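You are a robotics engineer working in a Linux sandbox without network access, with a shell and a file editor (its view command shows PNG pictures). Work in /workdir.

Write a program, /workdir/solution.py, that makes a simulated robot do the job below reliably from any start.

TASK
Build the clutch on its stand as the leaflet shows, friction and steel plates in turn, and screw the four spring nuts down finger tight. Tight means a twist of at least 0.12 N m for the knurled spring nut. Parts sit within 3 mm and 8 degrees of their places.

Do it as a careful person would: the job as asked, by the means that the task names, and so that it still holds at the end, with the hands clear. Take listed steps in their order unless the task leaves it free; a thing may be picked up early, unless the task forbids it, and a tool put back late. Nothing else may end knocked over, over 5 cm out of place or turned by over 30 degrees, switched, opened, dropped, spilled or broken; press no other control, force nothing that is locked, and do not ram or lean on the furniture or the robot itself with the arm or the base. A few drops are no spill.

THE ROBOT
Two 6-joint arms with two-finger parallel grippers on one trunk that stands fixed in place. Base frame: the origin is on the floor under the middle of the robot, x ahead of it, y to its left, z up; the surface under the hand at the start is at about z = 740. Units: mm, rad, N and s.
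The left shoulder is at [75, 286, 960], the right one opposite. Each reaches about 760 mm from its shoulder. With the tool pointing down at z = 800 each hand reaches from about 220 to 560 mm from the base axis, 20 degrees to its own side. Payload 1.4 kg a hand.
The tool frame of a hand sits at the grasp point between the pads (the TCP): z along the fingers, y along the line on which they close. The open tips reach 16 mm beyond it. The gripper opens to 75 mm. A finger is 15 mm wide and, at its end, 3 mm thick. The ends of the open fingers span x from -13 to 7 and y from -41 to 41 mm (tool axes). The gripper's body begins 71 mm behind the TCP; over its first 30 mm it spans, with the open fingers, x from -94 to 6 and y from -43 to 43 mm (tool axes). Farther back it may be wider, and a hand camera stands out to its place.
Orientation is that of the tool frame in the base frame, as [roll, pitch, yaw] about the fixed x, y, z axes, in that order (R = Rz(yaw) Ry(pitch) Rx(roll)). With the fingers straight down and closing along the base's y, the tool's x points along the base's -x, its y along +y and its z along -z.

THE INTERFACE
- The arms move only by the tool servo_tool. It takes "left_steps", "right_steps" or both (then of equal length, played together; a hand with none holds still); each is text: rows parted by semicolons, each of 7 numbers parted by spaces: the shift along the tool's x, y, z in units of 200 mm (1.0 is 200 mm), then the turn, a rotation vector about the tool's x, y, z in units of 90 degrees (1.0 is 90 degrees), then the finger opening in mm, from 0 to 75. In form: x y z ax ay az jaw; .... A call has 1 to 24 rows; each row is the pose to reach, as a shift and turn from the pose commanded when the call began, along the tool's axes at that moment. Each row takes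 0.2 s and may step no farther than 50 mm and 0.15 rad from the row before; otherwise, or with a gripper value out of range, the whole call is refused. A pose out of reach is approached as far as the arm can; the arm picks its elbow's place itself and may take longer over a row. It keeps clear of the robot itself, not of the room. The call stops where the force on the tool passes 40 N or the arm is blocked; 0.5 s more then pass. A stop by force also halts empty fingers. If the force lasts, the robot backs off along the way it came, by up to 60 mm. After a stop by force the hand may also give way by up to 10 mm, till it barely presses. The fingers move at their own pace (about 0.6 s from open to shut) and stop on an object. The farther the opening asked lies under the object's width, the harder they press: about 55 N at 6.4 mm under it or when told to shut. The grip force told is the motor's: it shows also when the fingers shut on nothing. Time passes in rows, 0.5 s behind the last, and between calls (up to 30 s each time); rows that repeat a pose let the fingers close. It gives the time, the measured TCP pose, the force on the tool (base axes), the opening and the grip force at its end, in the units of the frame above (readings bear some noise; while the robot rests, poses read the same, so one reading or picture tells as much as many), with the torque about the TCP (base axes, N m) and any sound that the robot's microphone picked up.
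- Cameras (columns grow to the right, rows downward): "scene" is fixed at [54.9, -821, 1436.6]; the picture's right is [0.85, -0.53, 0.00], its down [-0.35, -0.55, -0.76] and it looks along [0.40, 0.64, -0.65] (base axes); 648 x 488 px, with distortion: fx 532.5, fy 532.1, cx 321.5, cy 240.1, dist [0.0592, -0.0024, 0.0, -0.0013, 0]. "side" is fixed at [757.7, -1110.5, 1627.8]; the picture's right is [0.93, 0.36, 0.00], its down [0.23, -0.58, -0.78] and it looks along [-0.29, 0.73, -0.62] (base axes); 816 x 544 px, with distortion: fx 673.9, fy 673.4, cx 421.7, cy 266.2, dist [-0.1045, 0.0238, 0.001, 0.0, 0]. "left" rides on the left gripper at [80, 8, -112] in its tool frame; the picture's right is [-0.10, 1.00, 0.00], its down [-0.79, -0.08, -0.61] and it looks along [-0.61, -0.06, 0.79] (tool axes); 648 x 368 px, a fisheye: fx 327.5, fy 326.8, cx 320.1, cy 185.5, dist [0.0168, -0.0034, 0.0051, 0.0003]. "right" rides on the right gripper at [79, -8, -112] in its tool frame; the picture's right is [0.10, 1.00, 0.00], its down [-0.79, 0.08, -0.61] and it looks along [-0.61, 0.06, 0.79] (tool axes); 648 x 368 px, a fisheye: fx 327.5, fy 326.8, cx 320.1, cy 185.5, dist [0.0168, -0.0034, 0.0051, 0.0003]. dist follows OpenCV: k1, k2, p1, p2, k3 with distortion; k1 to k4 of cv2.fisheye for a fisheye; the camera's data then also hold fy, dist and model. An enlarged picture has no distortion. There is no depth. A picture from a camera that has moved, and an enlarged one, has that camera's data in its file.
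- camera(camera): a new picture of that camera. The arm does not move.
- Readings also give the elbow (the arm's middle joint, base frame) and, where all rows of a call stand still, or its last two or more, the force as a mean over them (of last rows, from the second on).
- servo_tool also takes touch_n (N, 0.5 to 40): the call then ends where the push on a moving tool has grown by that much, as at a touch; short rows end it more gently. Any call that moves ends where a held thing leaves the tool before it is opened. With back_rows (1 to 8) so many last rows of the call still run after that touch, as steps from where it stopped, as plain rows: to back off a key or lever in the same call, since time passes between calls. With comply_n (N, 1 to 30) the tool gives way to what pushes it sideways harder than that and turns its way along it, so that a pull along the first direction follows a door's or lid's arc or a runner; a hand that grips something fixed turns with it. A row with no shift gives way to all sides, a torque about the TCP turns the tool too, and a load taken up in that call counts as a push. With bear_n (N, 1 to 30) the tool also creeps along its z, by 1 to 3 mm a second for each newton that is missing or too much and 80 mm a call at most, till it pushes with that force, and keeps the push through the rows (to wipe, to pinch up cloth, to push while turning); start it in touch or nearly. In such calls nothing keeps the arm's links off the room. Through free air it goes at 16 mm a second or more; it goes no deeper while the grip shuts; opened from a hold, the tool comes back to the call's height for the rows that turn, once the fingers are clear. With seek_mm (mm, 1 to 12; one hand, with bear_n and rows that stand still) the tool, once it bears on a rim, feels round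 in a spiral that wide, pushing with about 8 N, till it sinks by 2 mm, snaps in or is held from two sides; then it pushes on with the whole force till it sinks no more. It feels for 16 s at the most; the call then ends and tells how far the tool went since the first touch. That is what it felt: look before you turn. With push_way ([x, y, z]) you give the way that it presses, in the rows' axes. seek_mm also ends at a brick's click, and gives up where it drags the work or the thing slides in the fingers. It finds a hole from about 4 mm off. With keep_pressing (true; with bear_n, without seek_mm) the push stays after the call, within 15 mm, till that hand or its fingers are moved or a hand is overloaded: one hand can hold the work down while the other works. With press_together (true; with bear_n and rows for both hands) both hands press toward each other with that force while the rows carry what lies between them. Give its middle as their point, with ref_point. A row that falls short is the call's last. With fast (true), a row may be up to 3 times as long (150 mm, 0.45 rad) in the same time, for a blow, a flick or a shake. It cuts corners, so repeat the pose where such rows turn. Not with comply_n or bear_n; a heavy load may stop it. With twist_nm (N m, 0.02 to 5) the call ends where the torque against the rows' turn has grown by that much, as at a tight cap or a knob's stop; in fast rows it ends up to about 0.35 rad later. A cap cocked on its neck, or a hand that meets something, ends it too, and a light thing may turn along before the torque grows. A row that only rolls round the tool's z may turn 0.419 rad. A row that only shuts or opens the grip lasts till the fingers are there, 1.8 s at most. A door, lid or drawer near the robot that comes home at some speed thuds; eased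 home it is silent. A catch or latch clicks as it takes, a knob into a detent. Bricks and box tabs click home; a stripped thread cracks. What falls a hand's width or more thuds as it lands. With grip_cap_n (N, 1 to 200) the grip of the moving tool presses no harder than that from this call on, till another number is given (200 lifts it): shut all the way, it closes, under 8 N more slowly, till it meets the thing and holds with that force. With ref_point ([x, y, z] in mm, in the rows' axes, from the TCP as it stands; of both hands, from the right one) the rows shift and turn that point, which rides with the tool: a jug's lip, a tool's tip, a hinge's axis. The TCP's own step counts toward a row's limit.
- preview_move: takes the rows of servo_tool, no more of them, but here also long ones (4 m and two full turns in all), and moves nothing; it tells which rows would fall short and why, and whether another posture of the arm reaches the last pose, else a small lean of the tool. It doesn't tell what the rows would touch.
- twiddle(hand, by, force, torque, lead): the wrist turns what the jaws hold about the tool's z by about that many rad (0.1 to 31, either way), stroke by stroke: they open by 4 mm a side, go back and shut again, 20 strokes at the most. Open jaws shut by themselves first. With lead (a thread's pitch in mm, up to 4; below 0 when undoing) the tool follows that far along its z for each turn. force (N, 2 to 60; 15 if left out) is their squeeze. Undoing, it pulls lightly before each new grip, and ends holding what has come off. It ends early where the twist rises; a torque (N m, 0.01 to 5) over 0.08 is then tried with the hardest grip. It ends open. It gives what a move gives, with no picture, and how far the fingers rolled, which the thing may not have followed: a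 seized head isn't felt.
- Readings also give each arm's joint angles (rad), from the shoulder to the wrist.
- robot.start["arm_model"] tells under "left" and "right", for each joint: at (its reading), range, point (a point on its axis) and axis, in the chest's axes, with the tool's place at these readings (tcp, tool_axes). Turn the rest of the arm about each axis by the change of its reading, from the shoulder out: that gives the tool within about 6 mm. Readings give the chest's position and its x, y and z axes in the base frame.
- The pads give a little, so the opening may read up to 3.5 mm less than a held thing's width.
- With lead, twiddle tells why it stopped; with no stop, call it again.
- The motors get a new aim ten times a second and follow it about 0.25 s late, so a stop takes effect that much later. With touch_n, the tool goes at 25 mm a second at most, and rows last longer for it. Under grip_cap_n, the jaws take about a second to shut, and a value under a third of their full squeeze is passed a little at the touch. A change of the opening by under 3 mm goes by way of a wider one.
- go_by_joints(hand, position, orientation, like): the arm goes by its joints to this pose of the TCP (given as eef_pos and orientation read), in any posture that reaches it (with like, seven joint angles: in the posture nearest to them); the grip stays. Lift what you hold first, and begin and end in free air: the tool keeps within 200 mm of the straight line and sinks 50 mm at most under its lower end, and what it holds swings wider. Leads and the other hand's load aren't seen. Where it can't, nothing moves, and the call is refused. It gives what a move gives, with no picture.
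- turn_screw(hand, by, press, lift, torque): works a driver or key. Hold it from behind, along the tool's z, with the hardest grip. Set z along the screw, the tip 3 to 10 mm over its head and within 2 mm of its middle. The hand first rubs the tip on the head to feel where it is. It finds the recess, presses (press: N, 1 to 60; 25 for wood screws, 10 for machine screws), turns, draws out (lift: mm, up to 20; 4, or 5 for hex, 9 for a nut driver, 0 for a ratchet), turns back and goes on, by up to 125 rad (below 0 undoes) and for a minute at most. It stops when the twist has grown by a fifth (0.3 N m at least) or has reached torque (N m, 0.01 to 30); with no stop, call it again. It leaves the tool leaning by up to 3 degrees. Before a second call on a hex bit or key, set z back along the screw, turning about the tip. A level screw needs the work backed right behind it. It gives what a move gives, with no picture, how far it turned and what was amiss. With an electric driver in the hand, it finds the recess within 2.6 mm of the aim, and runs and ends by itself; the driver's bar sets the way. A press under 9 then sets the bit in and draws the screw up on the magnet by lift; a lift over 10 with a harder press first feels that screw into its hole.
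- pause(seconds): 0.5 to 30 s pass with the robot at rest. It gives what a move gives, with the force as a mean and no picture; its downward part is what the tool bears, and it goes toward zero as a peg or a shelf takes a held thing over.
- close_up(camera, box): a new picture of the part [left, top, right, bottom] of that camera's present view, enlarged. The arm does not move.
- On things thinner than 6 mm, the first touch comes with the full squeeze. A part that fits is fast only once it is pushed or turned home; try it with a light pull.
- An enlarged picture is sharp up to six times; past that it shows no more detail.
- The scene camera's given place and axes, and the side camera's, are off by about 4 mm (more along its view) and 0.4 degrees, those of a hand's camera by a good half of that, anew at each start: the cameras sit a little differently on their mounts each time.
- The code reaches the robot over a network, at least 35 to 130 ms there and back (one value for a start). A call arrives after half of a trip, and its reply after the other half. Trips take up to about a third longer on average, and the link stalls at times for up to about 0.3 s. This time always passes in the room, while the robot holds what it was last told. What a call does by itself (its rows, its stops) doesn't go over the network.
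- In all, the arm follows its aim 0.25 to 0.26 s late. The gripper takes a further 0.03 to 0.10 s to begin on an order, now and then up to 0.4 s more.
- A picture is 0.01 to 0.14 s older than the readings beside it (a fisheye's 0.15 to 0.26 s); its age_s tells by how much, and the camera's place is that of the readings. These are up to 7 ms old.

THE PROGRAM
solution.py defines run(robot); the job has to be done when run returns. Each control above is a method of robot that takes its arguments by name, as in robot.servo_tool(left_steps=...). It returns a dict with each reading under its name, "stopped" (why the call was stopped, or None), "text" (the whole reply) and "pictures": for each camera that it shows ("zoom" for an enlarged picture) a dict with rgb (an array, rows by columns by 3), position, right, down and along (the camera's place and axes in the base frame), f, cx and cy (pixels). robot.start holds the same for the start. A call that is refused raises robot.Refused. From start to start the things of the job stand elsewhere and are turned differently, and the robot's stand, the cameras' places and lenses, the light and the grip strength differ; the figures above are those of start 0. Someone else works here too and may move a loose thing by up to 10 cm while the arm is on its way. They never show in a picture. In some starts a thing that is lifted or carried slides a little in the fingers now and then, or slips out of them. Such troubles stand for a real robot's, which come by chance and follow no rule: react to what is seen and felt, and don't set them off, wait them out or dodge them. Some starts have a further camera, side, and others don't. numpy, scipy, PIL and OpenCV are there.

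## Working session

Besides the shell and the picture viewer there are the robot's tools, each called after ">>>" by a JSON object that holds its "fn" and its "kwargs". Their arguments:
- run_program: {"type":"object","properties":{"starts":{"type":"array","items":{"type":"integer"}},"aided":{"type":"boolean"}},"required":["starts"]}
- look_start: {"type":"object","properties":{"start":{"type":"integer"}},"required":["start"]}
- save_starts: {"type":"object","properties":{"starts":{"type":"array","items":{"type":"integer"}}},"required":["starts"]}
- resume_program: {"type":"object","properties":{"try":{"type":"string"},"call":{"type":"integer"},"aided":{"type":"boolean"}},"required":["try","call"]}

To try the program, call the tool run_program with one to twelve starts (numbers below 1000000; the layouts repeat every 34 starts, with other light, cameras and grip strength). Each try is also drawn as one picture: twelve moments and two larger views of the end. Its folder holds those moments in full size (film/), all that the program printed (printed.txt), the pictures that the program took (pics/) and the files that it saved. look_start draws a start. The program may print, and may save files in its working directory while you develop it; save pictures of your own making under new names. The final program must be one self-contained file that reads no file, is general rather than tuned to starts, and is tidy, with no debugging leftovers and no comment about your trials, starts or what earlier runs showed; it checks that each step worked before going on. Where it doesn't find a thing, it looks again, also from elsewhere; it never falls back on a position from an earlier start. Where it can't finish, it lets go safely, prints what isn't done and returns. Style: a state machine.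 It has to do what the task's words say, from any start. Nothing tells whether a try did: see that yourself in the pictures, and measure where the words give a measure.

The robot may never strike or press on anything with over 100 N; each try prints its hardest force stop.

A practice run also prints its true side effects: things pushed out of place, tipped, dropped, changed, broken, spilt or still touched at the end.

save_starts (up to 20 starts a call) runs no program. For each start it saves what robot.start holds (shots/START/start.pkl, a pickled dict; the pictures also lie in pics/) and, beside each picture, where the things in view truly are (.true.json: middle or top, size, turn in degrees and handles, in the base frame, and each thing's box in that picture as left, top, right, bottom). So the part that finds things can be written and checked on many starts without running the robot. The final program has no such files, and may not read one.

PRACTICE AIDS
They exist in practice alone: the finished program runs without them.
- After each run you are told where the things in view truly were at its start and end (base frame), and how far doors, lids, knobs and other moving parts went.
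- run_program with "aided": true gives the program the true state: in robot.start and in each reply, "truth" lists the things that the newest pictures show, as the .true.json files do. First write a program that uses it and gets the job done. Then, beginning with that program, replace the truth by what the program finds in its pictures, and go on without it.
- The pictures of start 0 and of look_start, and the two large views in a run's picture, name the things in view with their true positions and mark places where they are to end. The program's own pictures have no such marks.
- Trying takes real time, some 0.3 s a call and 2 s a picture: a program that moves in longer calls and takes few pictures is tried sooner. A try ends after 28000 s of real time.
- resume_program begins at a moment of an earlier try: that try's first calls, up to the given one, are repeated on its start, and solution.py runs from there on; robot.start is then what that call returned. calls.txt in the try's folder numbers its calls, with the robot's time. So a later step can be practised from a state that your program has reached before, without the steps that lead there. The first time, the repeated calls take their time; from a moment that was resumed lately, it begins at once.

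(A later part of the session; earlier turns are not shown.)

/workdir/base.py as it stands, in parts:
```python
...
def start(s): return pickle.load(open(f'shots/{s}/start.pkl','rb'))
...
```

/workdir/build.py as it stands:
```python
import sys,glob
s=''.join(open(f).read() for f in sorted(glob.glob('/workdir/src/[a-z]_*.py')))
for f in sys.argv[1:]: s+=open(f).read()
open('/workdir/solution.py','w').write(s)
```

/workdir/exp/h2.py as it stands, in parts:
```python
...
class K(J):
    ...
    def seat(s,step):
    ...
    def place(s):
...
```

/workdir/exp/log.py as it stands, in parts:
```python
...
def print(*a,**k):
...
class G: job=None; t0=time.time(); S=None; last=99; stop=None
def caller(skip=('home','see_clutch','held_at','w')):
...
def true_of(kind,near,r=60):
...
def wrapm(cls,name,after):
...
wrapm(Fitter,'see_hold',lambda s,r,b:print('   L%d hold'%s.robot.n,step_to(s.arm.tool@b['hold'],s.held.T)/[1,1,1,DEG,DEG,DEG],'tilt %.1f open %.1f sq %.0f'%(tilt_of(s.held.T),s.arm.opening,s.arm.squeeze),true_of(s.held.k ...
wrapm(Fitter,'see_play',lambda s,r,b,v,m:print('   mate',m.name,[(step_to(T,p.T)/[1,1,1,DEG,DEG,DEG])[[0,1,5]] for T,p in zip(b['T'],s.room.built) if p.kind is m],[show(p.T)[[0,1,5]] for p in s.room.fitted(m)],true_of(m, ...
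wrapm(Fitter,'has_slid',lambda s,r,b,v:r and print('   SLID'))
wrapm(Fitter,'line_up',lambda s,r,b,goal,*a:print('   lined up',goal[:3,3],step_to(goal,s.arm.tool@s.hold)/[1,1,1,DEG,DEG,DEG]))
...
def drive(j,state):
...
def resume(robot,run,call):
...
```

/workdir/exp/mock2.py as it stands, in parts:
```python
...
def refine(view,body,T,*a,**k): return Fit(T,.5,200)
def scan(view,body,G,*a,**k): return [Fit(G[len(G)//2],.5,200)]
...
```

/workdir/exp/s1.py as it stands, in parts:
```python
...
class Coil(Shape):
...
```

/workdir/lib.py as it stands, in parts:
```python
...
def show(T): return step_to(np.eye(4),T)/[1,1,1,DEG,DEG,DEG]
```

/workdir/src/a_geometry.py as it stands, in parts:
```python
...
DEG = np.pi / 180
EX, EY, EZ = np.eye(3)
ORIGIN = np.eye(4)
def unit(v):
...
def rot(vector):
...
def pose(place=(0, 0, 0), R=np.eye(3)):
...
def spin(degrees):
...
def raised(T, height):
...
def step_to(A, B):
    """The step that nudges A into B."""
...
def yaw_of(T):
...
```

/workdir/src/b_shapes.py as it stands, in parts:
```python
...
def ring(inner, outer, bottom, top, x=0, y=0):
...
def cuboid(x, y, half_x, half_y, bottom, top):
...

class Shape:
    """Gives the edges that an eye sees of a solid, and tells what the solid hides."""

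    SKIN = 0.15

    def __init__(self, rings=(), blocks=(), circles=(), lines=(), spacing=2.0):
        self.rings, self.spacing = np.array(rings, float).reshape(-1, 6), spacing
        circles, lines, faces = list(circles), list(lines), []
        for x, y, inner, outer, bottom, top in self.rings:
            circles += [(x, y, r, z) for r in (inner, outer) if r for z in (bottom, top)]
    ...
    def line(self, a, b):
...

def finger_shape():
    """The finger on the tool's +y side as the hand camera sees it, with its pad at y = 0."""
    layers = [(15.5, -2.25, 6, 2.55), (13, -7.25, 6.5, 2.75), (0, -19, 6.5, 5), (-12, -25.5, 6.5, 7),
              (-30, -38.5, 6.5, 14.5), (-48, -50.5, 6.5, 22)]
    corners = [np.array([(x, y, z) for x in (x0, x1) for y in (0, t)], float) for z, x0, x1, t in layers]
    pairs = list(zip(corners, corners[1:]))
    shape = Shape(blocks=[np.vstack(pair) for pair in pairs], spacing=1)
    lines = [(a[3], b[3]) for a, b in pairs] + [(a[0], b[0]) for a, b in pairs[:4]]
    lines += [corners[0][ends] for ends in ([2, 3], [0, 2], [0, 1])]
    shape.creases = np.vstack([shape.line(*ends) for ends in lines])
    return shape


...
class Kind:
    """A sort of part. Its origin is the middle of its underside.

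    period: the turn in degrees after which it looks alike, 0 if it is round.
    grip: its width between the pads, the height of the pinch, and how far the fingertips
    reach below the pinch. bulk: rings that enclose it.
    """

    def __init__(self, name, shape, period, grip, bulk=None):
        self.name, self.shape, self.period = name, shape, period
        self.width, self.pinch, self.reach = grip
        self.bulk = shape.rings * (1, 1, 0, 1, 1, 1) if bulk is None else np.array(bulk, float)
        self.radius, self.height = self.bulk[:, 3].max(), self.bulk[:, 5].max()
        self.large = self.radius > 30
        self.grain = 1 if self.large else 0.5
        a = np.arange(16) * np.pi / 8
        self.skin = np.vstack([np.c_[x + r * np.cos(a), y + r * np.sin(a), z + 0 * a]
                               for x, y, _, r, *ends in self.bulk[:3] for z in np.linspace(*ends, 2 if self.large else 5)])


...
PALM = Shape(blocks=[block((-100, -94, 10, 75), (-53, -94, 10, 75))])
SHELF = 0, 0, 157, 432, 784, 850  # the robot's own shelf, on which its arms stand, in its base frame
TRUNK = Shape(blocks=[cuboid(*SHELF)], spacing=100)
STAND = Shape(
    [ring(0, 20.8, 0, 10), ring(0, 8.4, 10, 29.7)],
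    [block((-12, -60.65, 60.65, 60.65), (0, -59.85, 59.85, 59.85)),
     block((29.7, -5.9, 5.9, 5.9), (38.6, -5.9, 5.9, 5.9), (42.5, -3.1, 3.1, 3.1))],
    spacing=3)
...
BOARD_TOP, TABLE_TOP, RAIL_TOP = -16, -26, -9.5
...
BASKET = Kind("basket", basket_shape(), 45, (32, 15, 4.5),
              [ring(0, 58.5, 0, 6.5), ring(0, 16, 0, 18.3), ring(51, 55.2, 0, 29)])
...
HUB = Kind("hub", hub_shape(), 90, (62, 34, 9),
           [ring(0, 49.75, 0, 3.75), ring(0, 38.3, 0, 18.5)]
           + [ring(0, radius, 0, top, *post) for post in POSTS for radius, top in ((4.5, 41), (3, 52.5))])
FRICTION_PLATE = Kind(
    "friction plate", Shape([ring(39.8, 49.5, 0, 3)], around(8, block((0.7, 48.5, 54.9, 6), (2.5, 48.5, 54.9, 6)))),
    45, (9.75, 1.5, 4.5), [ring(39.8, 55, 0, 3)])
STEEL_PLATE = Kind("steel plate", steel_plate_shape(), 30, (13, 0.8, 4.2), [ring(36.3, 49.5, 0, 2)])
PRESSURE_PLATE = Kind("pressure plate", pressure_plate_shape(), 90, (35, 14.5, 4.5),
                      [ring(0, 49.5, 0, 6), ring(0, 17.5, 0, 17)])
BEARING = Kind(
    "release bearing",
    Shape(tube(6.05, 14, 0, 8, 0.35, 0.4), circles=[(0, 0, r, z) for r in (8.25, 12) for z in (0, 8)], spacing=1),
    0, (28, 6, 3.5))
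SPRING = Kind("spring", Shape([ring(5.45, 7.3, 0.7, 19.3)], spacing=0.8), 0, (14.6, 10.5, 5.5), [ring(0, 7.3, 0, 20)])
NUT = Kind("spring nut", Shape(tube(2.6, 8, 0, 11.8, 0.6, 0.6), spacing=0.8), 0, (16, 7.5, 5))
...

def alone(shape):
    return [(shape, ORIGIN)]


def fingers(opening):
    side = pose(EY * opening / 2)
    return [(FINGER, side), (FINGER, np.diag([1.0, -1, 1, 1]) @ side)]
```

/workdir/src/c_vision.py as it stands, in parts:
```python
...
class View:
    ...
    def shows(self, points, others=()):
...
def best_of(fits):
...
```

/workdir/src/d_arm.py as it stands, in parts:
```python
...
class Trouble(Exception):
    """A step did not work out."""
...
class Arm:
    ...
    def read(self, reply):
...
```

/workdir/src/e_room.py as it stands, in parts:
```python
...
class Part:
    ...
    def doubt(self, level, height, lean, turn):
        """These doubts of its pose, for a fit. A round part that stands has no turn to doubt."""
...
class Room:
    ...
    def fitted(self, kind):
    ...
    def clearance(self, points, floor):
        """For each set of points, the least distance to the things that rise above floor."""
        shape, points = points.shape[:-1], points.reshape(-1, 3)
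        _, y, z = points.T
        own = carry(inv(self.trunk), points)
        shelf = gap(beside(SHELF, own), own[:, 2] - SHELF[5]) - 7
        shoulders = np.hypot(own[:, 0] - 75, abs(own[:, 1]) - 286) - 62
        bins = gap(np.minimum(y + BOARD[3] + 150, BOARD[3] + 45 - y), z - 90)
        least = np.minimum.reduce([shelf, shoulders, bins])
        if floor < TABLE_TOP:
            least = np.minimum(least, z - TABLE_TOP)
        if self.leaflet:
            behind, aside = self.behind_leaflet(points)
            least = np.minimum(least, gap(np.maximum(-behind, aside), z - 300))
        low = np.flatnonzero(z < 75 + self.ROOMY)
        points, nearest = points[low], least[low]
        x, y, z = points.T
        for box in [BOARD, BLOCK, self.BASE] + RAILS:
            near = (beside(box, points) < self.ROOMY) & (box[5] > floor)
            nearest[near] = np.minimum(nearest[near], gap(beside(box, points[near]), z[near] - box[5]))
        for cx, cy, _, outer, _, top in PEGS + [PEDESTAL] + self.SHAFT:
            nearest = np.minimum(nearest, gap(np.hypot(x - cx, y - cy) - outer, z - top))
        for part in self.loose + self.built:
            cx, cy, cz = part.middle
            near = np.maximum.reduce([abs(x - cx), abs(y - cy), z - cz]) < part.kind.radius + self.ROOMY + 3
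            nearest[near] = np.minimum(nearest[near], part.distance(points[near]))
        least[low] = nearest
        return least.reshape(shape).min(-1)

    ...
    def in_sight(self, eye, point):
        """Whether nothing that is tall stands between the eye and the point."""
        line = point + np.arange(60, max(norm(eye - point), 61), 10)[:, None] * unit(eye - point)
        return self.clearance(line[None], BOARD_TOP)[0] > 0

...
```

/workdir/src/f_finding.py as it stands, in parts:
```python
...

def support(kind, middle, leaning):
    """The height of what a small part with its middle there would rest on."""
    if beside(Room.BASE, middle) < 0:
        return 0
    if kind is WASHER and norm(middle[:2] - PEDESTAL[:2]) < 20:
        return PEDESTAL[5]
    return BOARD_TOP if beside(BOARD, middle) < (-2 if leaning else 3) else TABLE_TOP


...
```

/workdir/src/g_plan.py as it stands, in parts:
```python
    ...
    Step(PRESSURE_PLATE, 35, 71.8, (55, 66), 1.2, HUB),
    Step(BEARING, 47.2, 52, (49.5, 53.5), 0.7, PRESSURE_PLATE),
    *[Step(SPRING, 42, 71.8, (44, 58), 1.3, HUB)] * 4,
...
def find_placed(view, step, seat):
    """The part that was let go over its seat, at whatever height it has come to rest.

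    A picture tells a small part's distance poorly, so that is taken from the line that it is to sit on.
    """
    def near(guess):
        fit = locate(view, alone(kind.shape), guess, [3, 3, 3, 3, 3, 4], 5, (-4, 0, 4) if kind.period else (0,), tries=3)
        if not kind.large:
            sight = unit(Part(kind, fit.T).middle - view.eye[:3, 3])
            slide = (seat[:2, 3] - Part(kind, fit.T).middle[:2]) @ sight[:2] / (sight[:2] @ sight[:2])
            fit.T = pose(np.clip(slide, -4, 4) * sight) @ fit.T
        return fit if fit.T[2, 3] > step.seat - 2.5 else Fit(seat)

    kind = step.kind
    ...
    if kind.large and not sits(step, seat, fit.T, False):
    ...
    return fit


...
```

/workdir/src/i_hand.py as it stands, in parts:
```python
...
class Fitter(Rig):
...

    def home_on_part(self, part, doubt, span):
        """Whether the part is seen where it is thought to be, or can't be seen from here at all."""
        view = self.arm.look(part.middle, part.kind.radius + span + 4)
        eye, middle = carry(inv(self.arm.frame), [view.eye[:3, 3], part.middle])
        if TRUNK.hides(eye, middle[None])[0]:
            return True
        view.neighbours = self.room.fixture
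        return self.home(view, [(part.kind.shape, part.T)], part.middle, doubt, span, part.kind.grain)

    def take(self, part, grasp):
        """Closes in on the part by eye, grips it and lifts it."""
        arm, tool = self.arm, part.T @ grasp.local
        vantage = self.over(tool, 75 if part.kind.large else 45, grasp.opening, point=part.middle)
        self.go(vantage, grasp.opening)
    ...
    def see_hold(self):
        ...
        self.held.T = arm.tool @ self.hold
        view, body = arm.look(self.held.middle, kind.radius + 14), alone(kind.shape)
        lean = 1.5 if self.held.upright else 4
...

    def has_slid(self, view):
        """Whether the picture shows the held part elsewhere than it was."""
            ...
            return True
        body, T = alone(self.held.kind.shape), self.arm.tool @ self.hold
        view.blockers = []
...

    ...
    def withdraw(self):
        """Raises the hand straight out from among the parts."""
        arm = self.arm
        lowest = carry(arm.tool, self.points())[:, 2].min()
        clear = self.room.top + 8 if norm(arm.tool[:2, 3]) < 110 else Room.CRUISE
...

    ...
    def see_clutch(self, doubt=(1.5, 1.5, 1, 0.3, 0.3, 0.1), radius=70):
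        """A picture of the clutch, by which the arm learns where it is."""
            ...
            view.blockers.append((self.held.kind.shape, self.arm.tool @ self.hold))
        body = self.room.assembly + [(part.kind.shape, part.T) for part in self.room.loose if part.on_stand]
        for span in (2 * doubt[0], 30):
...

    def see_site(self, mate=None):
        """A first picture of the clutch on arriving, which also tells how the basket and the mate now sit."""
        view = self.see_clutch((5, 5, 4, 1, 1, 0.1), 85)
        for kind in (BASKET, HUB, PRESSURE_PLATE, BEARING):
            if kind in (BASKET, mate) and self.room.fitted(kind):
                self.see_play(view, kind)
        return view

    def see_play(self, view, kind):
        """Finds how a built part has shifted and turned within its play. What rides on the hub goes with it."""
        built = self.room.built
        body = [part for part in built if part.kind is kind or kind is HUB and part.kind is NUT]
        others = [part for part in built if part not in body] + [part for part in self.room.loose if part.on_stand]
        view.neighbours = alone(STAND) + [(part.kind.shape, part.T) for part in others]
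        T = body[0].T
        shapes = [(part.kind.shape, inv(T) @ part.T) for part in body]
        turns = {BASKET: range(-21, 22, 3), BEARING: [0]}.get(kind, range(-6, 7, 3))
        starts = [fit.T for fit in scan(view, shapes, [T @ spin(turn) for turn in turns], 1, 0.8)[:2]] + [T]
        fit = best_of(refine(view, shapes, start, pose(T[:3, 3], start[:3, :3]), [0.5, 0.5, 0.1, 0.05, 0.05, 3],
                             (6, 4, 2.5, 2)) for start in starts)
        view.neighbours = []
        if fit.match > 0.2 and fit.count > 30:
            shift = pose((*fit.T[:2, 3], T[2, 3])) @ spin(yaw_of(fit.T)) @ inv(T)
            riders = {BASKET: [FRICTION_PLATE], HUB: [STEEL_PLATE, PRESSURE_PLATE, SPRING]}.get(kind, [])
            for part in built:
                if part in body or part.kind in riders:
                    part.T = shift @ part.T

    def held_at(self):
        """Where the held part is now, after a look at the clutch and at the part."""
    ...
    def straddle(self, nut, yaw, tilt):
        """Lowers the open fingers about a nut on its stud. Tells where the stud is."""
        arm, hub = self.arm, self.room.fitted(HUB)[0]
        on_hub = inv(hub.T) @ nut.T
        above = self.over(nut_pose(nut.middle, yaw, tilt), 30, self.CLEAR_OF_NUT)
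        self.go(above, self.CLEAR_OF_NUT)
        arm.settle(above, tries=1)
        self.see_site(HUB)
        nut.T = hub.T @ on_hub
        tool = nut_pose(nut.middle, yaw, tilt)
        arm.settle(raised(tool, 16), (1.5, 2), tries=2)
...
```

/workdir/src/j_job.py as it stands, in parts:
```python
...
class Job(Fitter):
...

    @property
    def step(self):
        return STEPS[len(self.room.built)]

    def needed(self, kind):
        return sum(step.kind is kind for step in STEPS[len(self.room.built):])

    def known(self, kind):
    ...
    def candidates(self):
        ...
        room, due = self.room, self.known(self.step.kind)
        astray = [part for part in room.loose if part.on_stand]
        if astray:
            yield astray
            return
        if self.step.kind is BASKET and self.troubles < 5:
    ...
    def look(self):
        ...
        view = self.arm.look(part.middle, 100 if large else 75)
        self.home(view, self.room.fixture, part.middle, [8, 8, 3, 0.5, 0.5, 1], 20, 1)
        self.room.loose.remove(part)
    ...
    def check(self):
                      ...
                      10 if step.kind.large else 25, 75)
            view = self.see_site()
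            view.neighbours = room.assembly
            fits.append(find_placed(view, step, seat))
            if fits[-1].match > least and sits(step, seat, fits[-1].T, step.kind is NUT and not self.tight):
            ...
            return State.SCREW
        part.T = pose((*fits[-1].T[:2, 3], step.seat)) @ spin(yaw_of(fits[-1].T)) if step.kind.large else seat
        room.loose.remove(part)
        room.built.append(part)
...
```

```bash
cd /workdir; cat > sub.py <<'E'
def sub(f,a,b):
    f='/workdir/'+f; s=open(f).read(); assert s.count(a)==1,(f,a,s.count(a)); open(f,'w').write(s.replace(a,b))
E
python3 - <<'E'
from sub import sub
sub('src/b_shapes.py','''def finger_shape():''','''class Coil:
    """Gives the edges that an eye sees of a wire wound about z, whose heights are given after so many turns."""

    def __init__(self, radius, wire, turns, heights):
        t = np.linspace(0, turns[-1], 240)
        self.core = np.c_[radius * np.cos(2 * np.pi * t), radius * np.sin(2 * np.pi * t), np.interp(t, turns, heights)]
        self.wire, self.along = wire, unit(np.gradient(self.core, axis=0))

    def edges(self, eye):
        side = self.wire * unit(np.cross(self.along, eye - self.core))
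        points = np.vstack([self.core + side, self.core - side])
        to_core = self.core - points[:, None]
        ahead = (to_core @ unit(eye - points)[..., None])[..., 0]
        seen = ~((ahead > 1.5 * self.wire) & ((to_core ** 2).sum(2) - ahead ** 2 < 1.1 * self.wire ** 2)).any(1)
        return points[seen], np.vstack([self.along] * 2)[seen]


def finger_shape():''')
sub('src/b_shapes.py','''    reach below the pinch. bulk: rings that enclose it.
    """

    def __init__(self, name, shape, period, grip, bulk=None):
        self.name, self.shape, self.period = name, shape, period
''','''    reach below the pinch. bulk: rings that enclose it. detail: its shape from close by.
    turns: those about its axis that are hard to tell apart.
    """

    def __init__(self, name, shape, period, grip, bulk=None, detail=None, turns=(0,)):
        self.name, self.shape, self.period = name, shape, period
        self.detail, self.turns = alone(detail or shape), turns
''')
sub('src/b_shapes.py','''def alone(shape):
    return [(shape, ORIGIN)]


''','')
sub('src/b_shapes.py','''class Shape:
''','''def alone(shape):
    return [(shape, ORIGIN)]


class Shape:
''')
sub('src/b_shapes.py','''[ring(36.3, 49.5, 0, 2)])''','''[ring(36.3, 49.5, 0, 2)], turns=(0, 15))''')
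sub('src/b_shapes.py','''[ring(0, 7.3, 0, 20)])''','''[ring(0, 7.3, 0, 20)],
              Coil(6.5, 0.9, (0, 0.3, 5.3, 5.6), (0.9, 0.9, 19.1, 19.1)), range(0, 360, 30))''')
sub('src/b_shapes.py','''SHELF = 0, 0, 157, 432, 784, 850  # the robot's own shelf, on which its arms stand, in its base frame
TRUNK = Shape(blocks=[cuboid(*SHELF)], spacing=100)''','''SHELF = 0, 0, 164, 434, 798, 860  # the robot's own shelf, on which its arms stand, in its base frame
TRUNK = Shape(blocks=[cuboid(*np.add(SHELF, (0, 0, 6, 6, 0, 0)))], spacing=100)''')
sub('src/e_room.py','''own[:, 2] - SHELF[5]) - 7''','''own[:, 2] - SHELF[5]) - 3''')
sub('src/e_room.py','''        return self.clearance(line[None], BOARD_TOP)[0] > 0''','''        return self.clearance(line[None], BOARD_TOP)[0] > 5''')
sub('src/f_finding.py','''def support(kind''','''def steadied(view, kind, T, expected):
    """A picture tells a small part's distance poorly: slides it along the line of sight, toward over its expected place."""
    if kind.large:
        return T
    middle = Part(kind, T).middle
    sight = unit(middle - view.eye[:3, 3])
    slide = (Part(kind, expected).middle - middle)[:2] @ sight[:2] / (sight[:2] @ sight[:2] + 0.15)
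    return pose(np.clip(slide, -4, 4) * sight) @ T


def support(kind''')
sub('src/g_plan.py','''    """The part that was let go over its seat, at whatever height it has come to rest.

    A picture tells a small part's distance poorly, so that is taken from the line that it is to sit on.
    """
''','''    """The part that was let go over its seat, at whatever height it has come to rest."""
''')
sub('src/g_plan.py','''        if not kind.large:
            sight = unit(Part(kind, fit.T).middle - view.eye[:3, 3])
            slide = (seat[:2, 3] - Part(kind, fit.T).middle[:2]) @ sight[:2] / (sight[:2] @ sight[:2])
            fit.T = pose(np.clip(slide, -4, 4) * sight) @ fit.T
''','''        fit.T = steadied(view, kind, fit.T, seat)
''')
sub('src/g_plan.py','''0.7, PRESSURE_PLATE),''','''0.7, HUB),''')
s=open('src/i_hand.py').read()
a=s.index('    def home_on_part'); b=s.index('    def take')
s=s[:a]+'''    def home_on_part(self, part, doubt, span):
        """Learns where the arm is from a part. Tells whether that is seen in its place, or else is hidden from here."""
        kind = part.kind
        view = self.arm.look(part.middle, kind.radius + span + 4)
        view.neighbours = self.room.fixture
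        fit = locate(view, kind.detail, part.T, doubt, span, (0,) if kind.period else kind.turns, kind.grain)
        if fit.match < 0.2 or fit.count < 40:
            return view.shows(part.skin + 2 * EZ).mean() < 0.5
        own_turn = 0 if kind.period else yaw_of(inv(part.T) @ fit.T)
        self.arm.frame = part.T @ spin(own_turn) @ inv(fit.T) @ self.arm.frame
        return True

'''+s[b:]
a=s.index('        view, body = arm.look(self.held.middle'); b=s.index('    def has_slid')
s=s[:a]+'''        view, lean = arm.look(self.held.middle, kind.radius + 14), 1.5 if self.held.upright else 4
        fit = locate(view, kind.detail, self.held.T, self.held.doubt(3, 3, lean, 4), 4, kind.turns, kind.grain)
        if fit.match < 0.3:
            swings = [arm.tool @ pose(R=rot(EY * a * DEG)) @ self.hold for a in range(-24, 25, 8)]
            slid = best_of(locate(view, kind.detail, T, self.held.doubt(8, 3, 5, 5), 12, kind.turns[::2], kind.grain)
                           for T in swings)
            fit = slid if slid.match > 1.25 * fit.match else fit
        if fit.match < 0.15:
            raise Trouble("the %s is not to be seen in the hand" % kind.name)
        self.held.T = steadied(view, kind, fit.T, self.held.T)
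        self.hold = inv(arm.tool) @ self.held.T

'''+s[b:]
s=s.replace("body, T = alone(self.held.kind.shape), self.arm.tool @ self.hold","body, T = self.held.kind.detail, self.arm.tool @ self.hold")
a=s.index('    def see_site'); b=s.index('    def held_at')
s=s[:a]+'''    def see_site(self, mate=None):
        """A first picture of the clutch on arriving, which also tells how the parts that have play now sit."""
        view = self.see_clutch((5, 5, 4, 1, 1, 0.1), 85)
        self.see_play(view, [BASKET, FRICTION_PLATE], 1.2, range(-21, 22, 3))
        self.see_play(view, [HUB, STEEL_PLATE, PRESSURE_PLATE, BEARING, SPRING, NUT], 0.5, range(-6, 7, 3))
        if mate is BEARING:
            self.see_play(view, [BEARING], 1.8, [0])
        return view

    def see_play(self, view, kinds, play, turns):
        """Finds how the built parts of some kinds have turned as one, and shifted within their play."""
        group = [part for part in self.room.built if part.kind in kinds]
        if not group:
            return
        others = [part for part in self.room.built + self.room.astray if part not in group]
        view.neighbours = alone(STAND) + [(part.kind.shape, part.T) for part in others]
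        T = group[0].T
        shapes = [(part.kind.shape, inv(T) @ part.T) for part in group]
        starts = [fit.T for fit in scan(view, shapes, [T @ spin(turn) for turn in turns], 1, 0.8)[:2]] + [T]
        fit = best_of(refine(view, shapes, start, pose(T[2, 3] * EZ, start[:3, :3]), [0.5, 0.5, 0.1, 0.05, 0.05, 3],
                             (6, 4, 2.5, 2)) for start in starts)
        view.neighbours = []
        if fit.match > 0.18 and fit.count > 30:
            shift = pose((*fit.T[:2, 3].clip(-play, play), T[2, 3])) @ spin(yaw_of(fit.T)) @ inv(T)
            for part in group:
                part.T = shift @ part.T

'''+s[b:]
s=s.replace("[(part.kind.shape, part.T) for part in self.room.loose if part.on_stand]","[(part.kind.shape, part.T) for part in self.room.astray]")
open('src/i_hand.py','w').write(s)
sub('src/e_room.py','''    @property
    def top(self):''','''    @property
    def astray(self):
        """The parts that are on the stand, but are not known to be in their seats."""
        return [part for part in self.loose if part.on_stand]

    @property
    def top(self):''')
sub('src/j_job.py','''        astray = [part for part in room.loose if part.on_stand]
        if astray:
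            yield astray
''','''        if room.astray:
            yield room.astray
''')
sub('src/j_job.py','''        part.T = pose((*fits[-1].T[:2, 3], step.seat)) @ spin(yaw_of(fits[-1].T)) if step.kind.large else seat
''','''        part.T = pose((*fits[-1].T[:2, 3], step.seat)) @ spin(yaw_of(fits[-1].T)) if step.kind in (BASKET, HUB) else seat
''')
sub('src/j_job.py','''[8, 8, 3, 0.5, 0.5, 1], 20, 1)''','''[8, 8, 3, 0.5, 0.5, 1], 14, 1)''')
sub('exp/log.py','''wrapm(Fitter,'see_play',lambda s,r,b,v,m:print('   mate',m.name,[(step_to(T,p.T)/[1,1,1,DEG,DEG,DEG])[[0,1,5]] for T,p in zip(b['T'],s.room.built) if p.kind is m],[show(p.T)[[0,1,5]] for p in s.room.fitted(m)],true_of(m,EZ*30)))''',
'''wrapm(Fitter,'see_site',lambda s,r,b,*a:s.room.fitted(BASKET) and print('   mate',*['%s %s %s'%(m.name[:6],show(p.T)[[0,1,5]],true_of(m,EZ*30)[5:]) for m in (BASKET,HUB,BEARING) for p in s.room.fitted(m)]))''')
sub('exp/log.py','''wrapm(Fitter,'has_slid',''','''_locate=locate
def w(view,*a,**k):
    f=_locate(view,*a,**k)
    if caller().startswith('home_on_part'): print('   L%d part m=%.2f n=%d'%(view.n,f.match,f.count),step_to(a[1],f.T)[:3])
    return f
locate=w
wrapm(Fitter,'has_slid',''')
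E
grep -n "seat, fits = " src/j_job.py; ./lg 037_start5 223 416 130 | grep -v "mate \|home_on_part\|look<\|found" | cut -c1-130
```

```text
240:        seat, fits = pose((*part.T[:2, 3], step.seat), part.T[:3, :3]), []
[223] t0 w1 #5 LOOK right steel_plate[-144. -360. -8.] t0 y15 m0.49 r27 yaw -90 tilt 15 w13 TRUE [-143. -360. -9.] y-90 t0
[225] t354 w8 #5 PICK right steel_plate[-145. -359. -7.] t0 y0 m0.55 r27 yaw -75 tilt 15 w13 TRUE [-143. -360. -9.] y-90 t0
 sink left -0.9 [-0.4 0.6 0.7]
 L237 hold [-0.1 -0.7 0. -0. -0.2 -0. ] tilt 0.3 open 12.1 sq 51 TRUE [-144. -359. 36.] y-90 t0
[237] t374 w24 #5 FIT
 L240 hold [-0. 0.1 -0.1 -0.2 0. 0. ] tilt 0.7 open 12.1 sq 52 TRUE [-1. -2. 84.] y0 t1
 L241 see_site<fit m=0.32 n=1625 [0.8 0.1 1.4 -0.1 -0.2 -0. ] held [-2.2 -1.4 84.3] TRUE [-1. -2. 84.] y0 t1
 L245 line_up<fit m=0.32 n=1221 [-0. -0.7 0. -0. -0. -0. ] held [0.3 0.4 47.2] TRUE [1. 0. 47.] y0 t0
 lined up [-0.1 -0. 46. ] [0.4 0.4 1.2 0. -0.1 0. ]
 let go at [0.3 0.4 47.2] tilt 0 [-1.2 -0.1 0. ]
[247] t393 w43 #5 CHECK
 L249 see_site<check m=0.27 n=2047 [1.3 -1.5 0.1 -0.1 -0. 0. ]
 L249 placed m=0.50 n=257 [-1. -0.1 0.9 0.1 0. 0.9] TRUE [0. 0. 26.] y1 t0
[249] t395 w47 #6 LOOK right friction_plate[-145. 361. -7.] t0 y0 m0.43 r27 yaw 90 tilt 30 w15 TRUE [-143. 360. -9.5] y-90 t0
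[251] t400 w53 #6 PICK right friction_plate[-144. 358. -6.] t0 y-2 m0.35 r27 yaw -2 tilt 15 w15 TRUE [-143. 360. -9.5] y-90 t0
 sink left -3.1 [0.5 -0.8 1.4]
 L263 hold [0.9 -0.8 -0.1 0.4 0.1 -0. ] tilt 0.1 open 14.1 sq 51 TRUE [-144. 357. 35.5] y-90 t0
[263] t422 w73 #6 FIT
 L266 hold [-0. 0.1 -0. 0. 0. 0.2] tilt 0.0 open 14.1 sq 51 TRUE [1. -1. 86.5] y-90 t0
 L267 see_site<fit m=0.29 n=1644 [0.9 -0.4 1.3 -0.1 -0.1 0. ] held [-0.1 -1.1 86.4] TRUE [1. -1. 86.5] y-90 t0
 L272 line_up<fit m=0.28 n=1168 [-0.3 -0.4 0. 0.1 -0. 0. ] held [0.4 0.2 46. ] TRUE [1. 0. 45.5] y-90 t0
 lined up [-0. -0.5 46. ] [0.5 0.6 -0. -0. 0.1 -0.2]
 let go at [0.4 0.2 46. ] tilt 0 [-0.3 -0.2 0.3]
[274] t442 w93 #6 CHECK
 L276 see_site<check m=0.28 n=2147 [0.6 -0.6 1. -0.2 -0.1 0. ]
 L276 placed m=0.41 n=381 [-0.7 -0.4 0.9 0.2 0.1 -0.1] TRUE [0. -1. 27.5] y-90 t0
[276] t444 w97 #7 LOOK right steel_plate[13. -360. -7.] t0 y15 m0.48 r27 yaw -90 tilt 15 w13 TRUE [13. -360. -9.] y-90 t0
[278] t450 w102 #7 PICK right steel_plate[14. -359. -6.] t0 y-0 m0.55 r27 yaw -75 tilt 15 w13 TRUE [13. -360. -9.] y-90 t0
 sink left -0.2 [-1.3 0.2 0.3]
 L290 hold [-0.4 -0. -0.1 0. 0.1 0.1] tilt 0.7 open 12.1 sq 48 TRUE [10. -358. 35.] y-90 t1
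[290] t468 w119 #7 FIT
 L293 hold [-0. 0. -0.1 -0.1 0. 0.1] tilt 0.2 open 12.1 sq 48 TRUE [-1. 1. 83.] y0 t1
 L294 see_site<fit m=0.29 n=1727 [1.3 -1.1 1.2 -0.1 0. 0. ] held [-1.9 0.7 83.1] TRUE [-1. 1. 83.] y0 t1
 L298 line_up<fit m=0.31 n=1198 [-0.5 0.4 0.4 -0.1 -0.1 0. ] held [-0.1 -0.2 44.2] TRUE [1. 0. 44.] y1 t0
 lined up [-0.6 0.3 45. ] [0.5 -0.6 -0.8 0.1 0.1 0. ]
 let go at [-0.1 -0.2 44.2] tilt 0 [1.3 0.2 -0.3]
[300] t487 w140 #7 CHECK
 L302 see_site<check m=0.32 n=2068 [1.2 -1.1 0.9 0.3 -0.1 0. ]
 L302 placed m=0.55 n=302 [-0.5 -0.1 0.6 -0.3 -0. 0. ] TRUE [0. 0. 30.] y1 t0
[302] t489 w144 #8 LOOK right friction_plate[13. 360. -7.] t0 y0 m0.43 r26 yaw 90 tilt 45 w15 TRUE [13. 360. -9.5] y-90 t0
[304] t494 w149 #8 PICK right friction_plate[14. 358. -6.] t0 y2 m0.34 r26 yaw 92 tilt 45 w15 TRUE [13. 360. -9.5] y-90 t0
 sink left -1.9 [-4.1 -3.4 0.7]
 L317 hold [-1. 0. 0.1 -0. -0.1 -0.1] tilt 0.1 open 14.3 sq 48 TRUE [13. 360. 36.5] y-90 t0
[317] t515 w168 #8 FIT
 L320 hold [0.2 -0.1 -0.1 0. 0. 0. ] tilt 0.3 open 14.3 sq 48 TRUE [-3. 0. 82.5] y-180 t1
 L321 see_site<fit m=0.34 n=1422 [0.6 0.4 2.7 0.3 -0.4 0. ] held [-3.8 0.1 82.7] TRUE [-3. 0. 82.5] y-180 t1
 L325 line_up<fit m=0.29 n=1151 [-0.3 -0.1 0.1 0.1 -0. 0. ] held [0.3 -1.4 44.7] TRUE [1. -1. 44.5] y-180 t0
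 L327 line_up<fit m=0.29 n=1114 [-0. -0.3 -0. 0. -0. -0. ] held [-0.6 -0.3 43.7] TRUE [0. 0. 43.5] y-180 t0
 lined up [0. -0.4 45. ] [-0.6 0. -1.3 -0.1 0.4 -0. ]
 let go at [-0.6 -0.3 43.7] tilt 0 [-0.1 0.4 -0.7]
[329] t536 w195 #8 CHECK
 L331 see_site<check m=0.33 n=2278 [-0.5 0.5 0.1 0.2 0. 0. ]
 L331 placed m=0.39 n=513 [-0.3 -0. 0.5 -0.2 -0. 0.5] TRUE [1. -1. 31.5] y-180 t0
[331] t539 w199 #9 LOOK right pressure_plate[15. -235. -5.] t0 y82 m0.49 r28 yaw -8 tilt 15 w35 TRUE [16. -235. -15.5] y171 t0
[333] t543 w204 #9 PICK right pressure_plate[16. -234. -6.] t0 y81 m0.45 r28 yaw -9 tilt 15 w35 TRUE [16. -235. -15.5] y171 t0
 sink left 0.4 [-1. 0.2 0.7]
 L346 hold [-0.5 0.2 -0.1 -0. 0. 0. ] tilt 0.6 open 34.3 sq 55 TRUE [12. -233. 25.5] y171 t1
[346] t564 w224 #9 FIT
 L349 hold [-0.3 -0.1 0.2 -0. 0.3 -0.1] tilt 0.3 open 34.3 sq 55 TRUE [-4. 114. 89.5] y-179 t1
 L350 see_site<fit m=0.35 n=2279 [1.7 1. 0.7 0.6 -0.4 -0. ] held [-5. 114.8 90.5] TRUE [-4. 114. 89.5] y-179 t1
 L356 line_up<enter m=0.36 n=969 [-0.4 -1.1 0.5 -0.1 0.1 0.1] held [-0. 1.6 74.3] TRUE [1. 1. 73.5] y-178 t1
 lined up [-0.6 0.2 71.8] [0.6 1.4 2.5 0.3 -0.5 0. ]
 sink left -0.3 [-0.9 -0.4 0.8]
 lower left [-0.7 0.7 -2.7] [0.8 1. -0.5]
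 L362 enter<fit m=0.34 n=927 [-0.3 -0.5 0. -0.1 0.1 0. ] held [-1.3 1. 52.2] TRUE [0. 0. 51.5] y-178 t0
 let go at [-1.3 1. 52.2] tilt 0 [0.4 -0.2 0. ]
[364] t591 w254 #9 CHECK
 L366 see_site<check m=0.27 n=1981 [1.1 0.4 0.5 0.2 -0.2 0. ]
 L366 placed m=0.43 n=618 [-0.8 0.4 1. -0.1 0.3 -0.1] TRUE [0. 0. 34.5] y-178 t0
[366] t592 w261 #10 LOOK right release_bearing[-235. -267. -12.] t89 y39 m0.37 r14 yaw -51 tilt -25 w8 stage TRUE [-229. -267. -18
[368] t600 w268 #10 PICK right release_bearing[-230. -270. -15.] t42 y180 m0.50 r17 yaw -0 tilt -0 w28 stage TRUE [-229. -267. -18
 sink left -0.3 [0.2 0.9 -0.1]
 L380 hold [-0.2 0.6 -0. -0.2 0.5 -0.2] tilt 41.6 open 26.6 sq 49 TRUE [-230. -266. 28.] y117 t43
[380] t620 w298 #10 STAGE
 let go at [-102.7 -270.7 -10.3] tilt 17 [0.1 -0.1 0.8]
[388] t637 w329 #10 LOOK right release_bearing[-103. -270. -12.] t0 y132 m0.50 r27 yaw -30 tilt 30 w28
[390] t640 w335 #10 PICK right release_bearing[-100. -268. -12.] t0 y-2 m0.57 r27 yaw -30 tilt 30 w28 TRUE [-100. -269. -16.] y72 
 sink left 0.1 [0.3 -0.5 0.4]
 L401 hold [-0.1 0.5 0.3 -0. 0.1 -0. ] tilt 0.4 open 26.3 sq 49 TRUE [-102. -268. 28.] y72 t0
[401] t658 w360 #10 FIT
 L404 hold [-0.2 0. 0.1 0.1 0.1 0. ] tilt 0.4 open 26.3 sq 48 TRUE [-1. -1. 85.] y105 t1
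 L405 see_site<fit m=0.37 n=1377 [0.7 0.3 1.9 0.1 -0.1 0. ] held [-2. -0.3 84.7] TRUE [-1. -1. 85.] y105 t1
 L407 line_up<enter m=0.34 n=1330 [-0. -1. 0.2 0. -0.1 0. ] held [-0.2 1.1 55.7] TRUE [0. 1. 56.] y105 t0
 lined up [-1.4 0.7 52. ] [1.2 0.4 3.7 0.2 -0.4 -0.2]
 sink left -0.4 [-0.6 -0.5 0.5]
 L410 enter<fit m=0.34 n=1267 [0.1 0. -0.1 0. -0.1 0. ] held [-1.6 0.5 51.2] TRUE [-1. 0. 51.] y105 t0
 let go at [-1.6 0.5 51.2] tilt 0 [0.1 0. 0.2]
[412] t674 w392 #10 CHECK
 L414 see_site<check m=0.40 n=1735 [1.3 -0.3 1.6 0.3 -0.2 -0. ]
 L414 placed m=0.50 n=418 [0. 0. 0.2 0.1 0. 0. ] TRUE [0. 0. 47.] y107 t0
[414] t675 w398 #11 LOOK right spring[82. 86. -6.] t0 y1 m0.59 r28 yaw 30 tilt 15 w15 TRUE [81. 85. -16.] y51 t0
[416] t682 w409 #11 PICK right spring[82. 86. -7.] t1 y-3 m0.70 r27 yaw 30 tilt 30 w15 TRUE [81. 85. -16.] y51 t0
```

```bash
cd /workdir; python3 - <<'E'
from sub import sub
sub('src/i_hand.py','''            for part in group:
                part.T = shift @ part.T''','''            for part in group + [part for part in self.room.astray if part.kind in kinds]:
                part.T = shift @ part.T''')
sub('src/i_hand.py','''        arm, hub = self.arm, self.room.fitted(HUB)[0]
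        on_hub = inv(hub.T) @ nut.T
''','''        arm = self.arm
''')
sub('src/i_hand.py','''        self.see_site(HUB)
        nut.T = hub.T @ on_hub
''','''        self.see_site()
''')
sub('src/j_job.py','''        seat, fits = pose((*part.T[:2, 3], step.seat), part.T[:3, :3]), []
        least = 0.18 if step.kind.large else 0.25
''','''        least, fits = 0.18 if step.kind.large else 0.25, []
''')
sub('src/j_job.py','''            view.neighbours = room.assembly
''','''            view.neighbours, seat = room.assembly, raised(part.T, step.seat - part.T[2, 3])
''')
E
cat > exp/x.py <<'E'

def run(robot):
    j,s=resume(robot,'037_start5',574); G.t0=time.time(); G.stop=lambda j,s: j.troubles>4
    for p in j.room.built:
        if p.kind is SPRING: p.T=spin(1)@pose((*(np.sign(p.T[:2,3])*18.75),42))
        else: p.T=pose(p.T[2,3]*EZ,p.T[:3,:3])
    drive(j,s)
E
python3 build.py exp/dev.py exp/log.py exp/x.py; ls runs/037_start5/s0574*
```

```text
runs/037_start5/s0574_CHOOSE.pkl
runs/037_start5/s0574_LOOK.pkl
```

>>> {"fn": "resume_program", "kwargs": {"try": "037_start5", "call": 574, "aided": true}}

```text
start 5: the program ran to its end; ended at 2009 s after 483 calls; force stops 0; side effects: none; picture: runs/038_start5/film.png
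truly, at the start (base frame, mm): bronze bush middle [387.0, -57.0, 759.0], turned 54.0 degrees; clutch basket middle [307.0, 55.0, 764.0], turned -90.0 degrees; thrust washer middle [263.0, -48.0, 758.0], turned -90.0 degrees; clutch hub middle [307.0, -375.0, 776.0], turned -90.0 degrees; friction plate middle [463.0, 55.0, 758.0], turned -90.0 degrees; steel plate middle [463.0, -520.0, 758.0], turned -90.0 degrees; friction plate middle [463.0, 200.0, 758.0], turned -90.0 degrees; steel plate middle [307.0, -520.0, 758.0], turned -90.0 degrees; friction plate middle [307.0, 200.0, 758.0], turned -90.0 degrees; pressure plate middle [466.0, -395.0, 759.0], turned 171.0 degrees; release bearing middle [222.0, -427.0, 752.0], turned 118.0 degrees; clutch spring middle [210.0, 57.0, 750.0], turned -101.0 degrees; clutch spring middle [206.0, -336.0, 747.0], turned 91.0 degrees; clutch spring middle [531.0, -75.0, 760.0], turned 51.0 degrees; clutch spring middle [489.0, -252.0, 760.0], turned 117.0 degrees; lifter pin middle [404.0, -287.0, 760.0], turned -121.0 degrees
truly, at the end (base frame, mm): clutch basket middle [450.0, -160.0, 790.0], turned -94.0 degrees; clutch hub middle [450.0, -160.0, 812.0], turned -4.0 degrees; friction plate middle [451.0, -160.0, 790.0], turned 176.0 degrees; steel plate middle [450.0, -160.0, 797.0], turned -3.0 degrees; friction plate middle [450.0, -161.0, 799.0], turned 176.0 degrees; friction plate middle [450.0, -161.0, 795.0], turned -94.0 degrees; pressure plate middle [450.0, -160.0, 809.0], turned 176.0 degrees; release bearing middle [450.0, -160.0, 817.0], turned 101.0 degrees; clutch spring middle [430.0, -177.0, 818.0], turned -48.0 degrees; clutch spring middle [468.0, -180.0, 818.0], turned -159.0 degrees; clutch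 spring middle [470.0, -142.0, 818.0], turned 65.0 degrees; clutch spring middle [432.0, -140.0, 818.0], turned 118.0 degrees; lifter pin middle [450.0, -160.0, 820.0], turned -78.0 degrees; knurled spring nut middle [467.0, -180.0, 833.0], turned 13.0 degrees; knurled spring nut middle [433.0, -140.0, 833.0], turned 28.0 degrees; knurled spring nut middle [430.0, -177.0, 833.0], turned -24.0 degrees
The clutch is built and its four nuts are tight.
END built 20 calls 1057 t 2008 wall 2124 cpu 101
```

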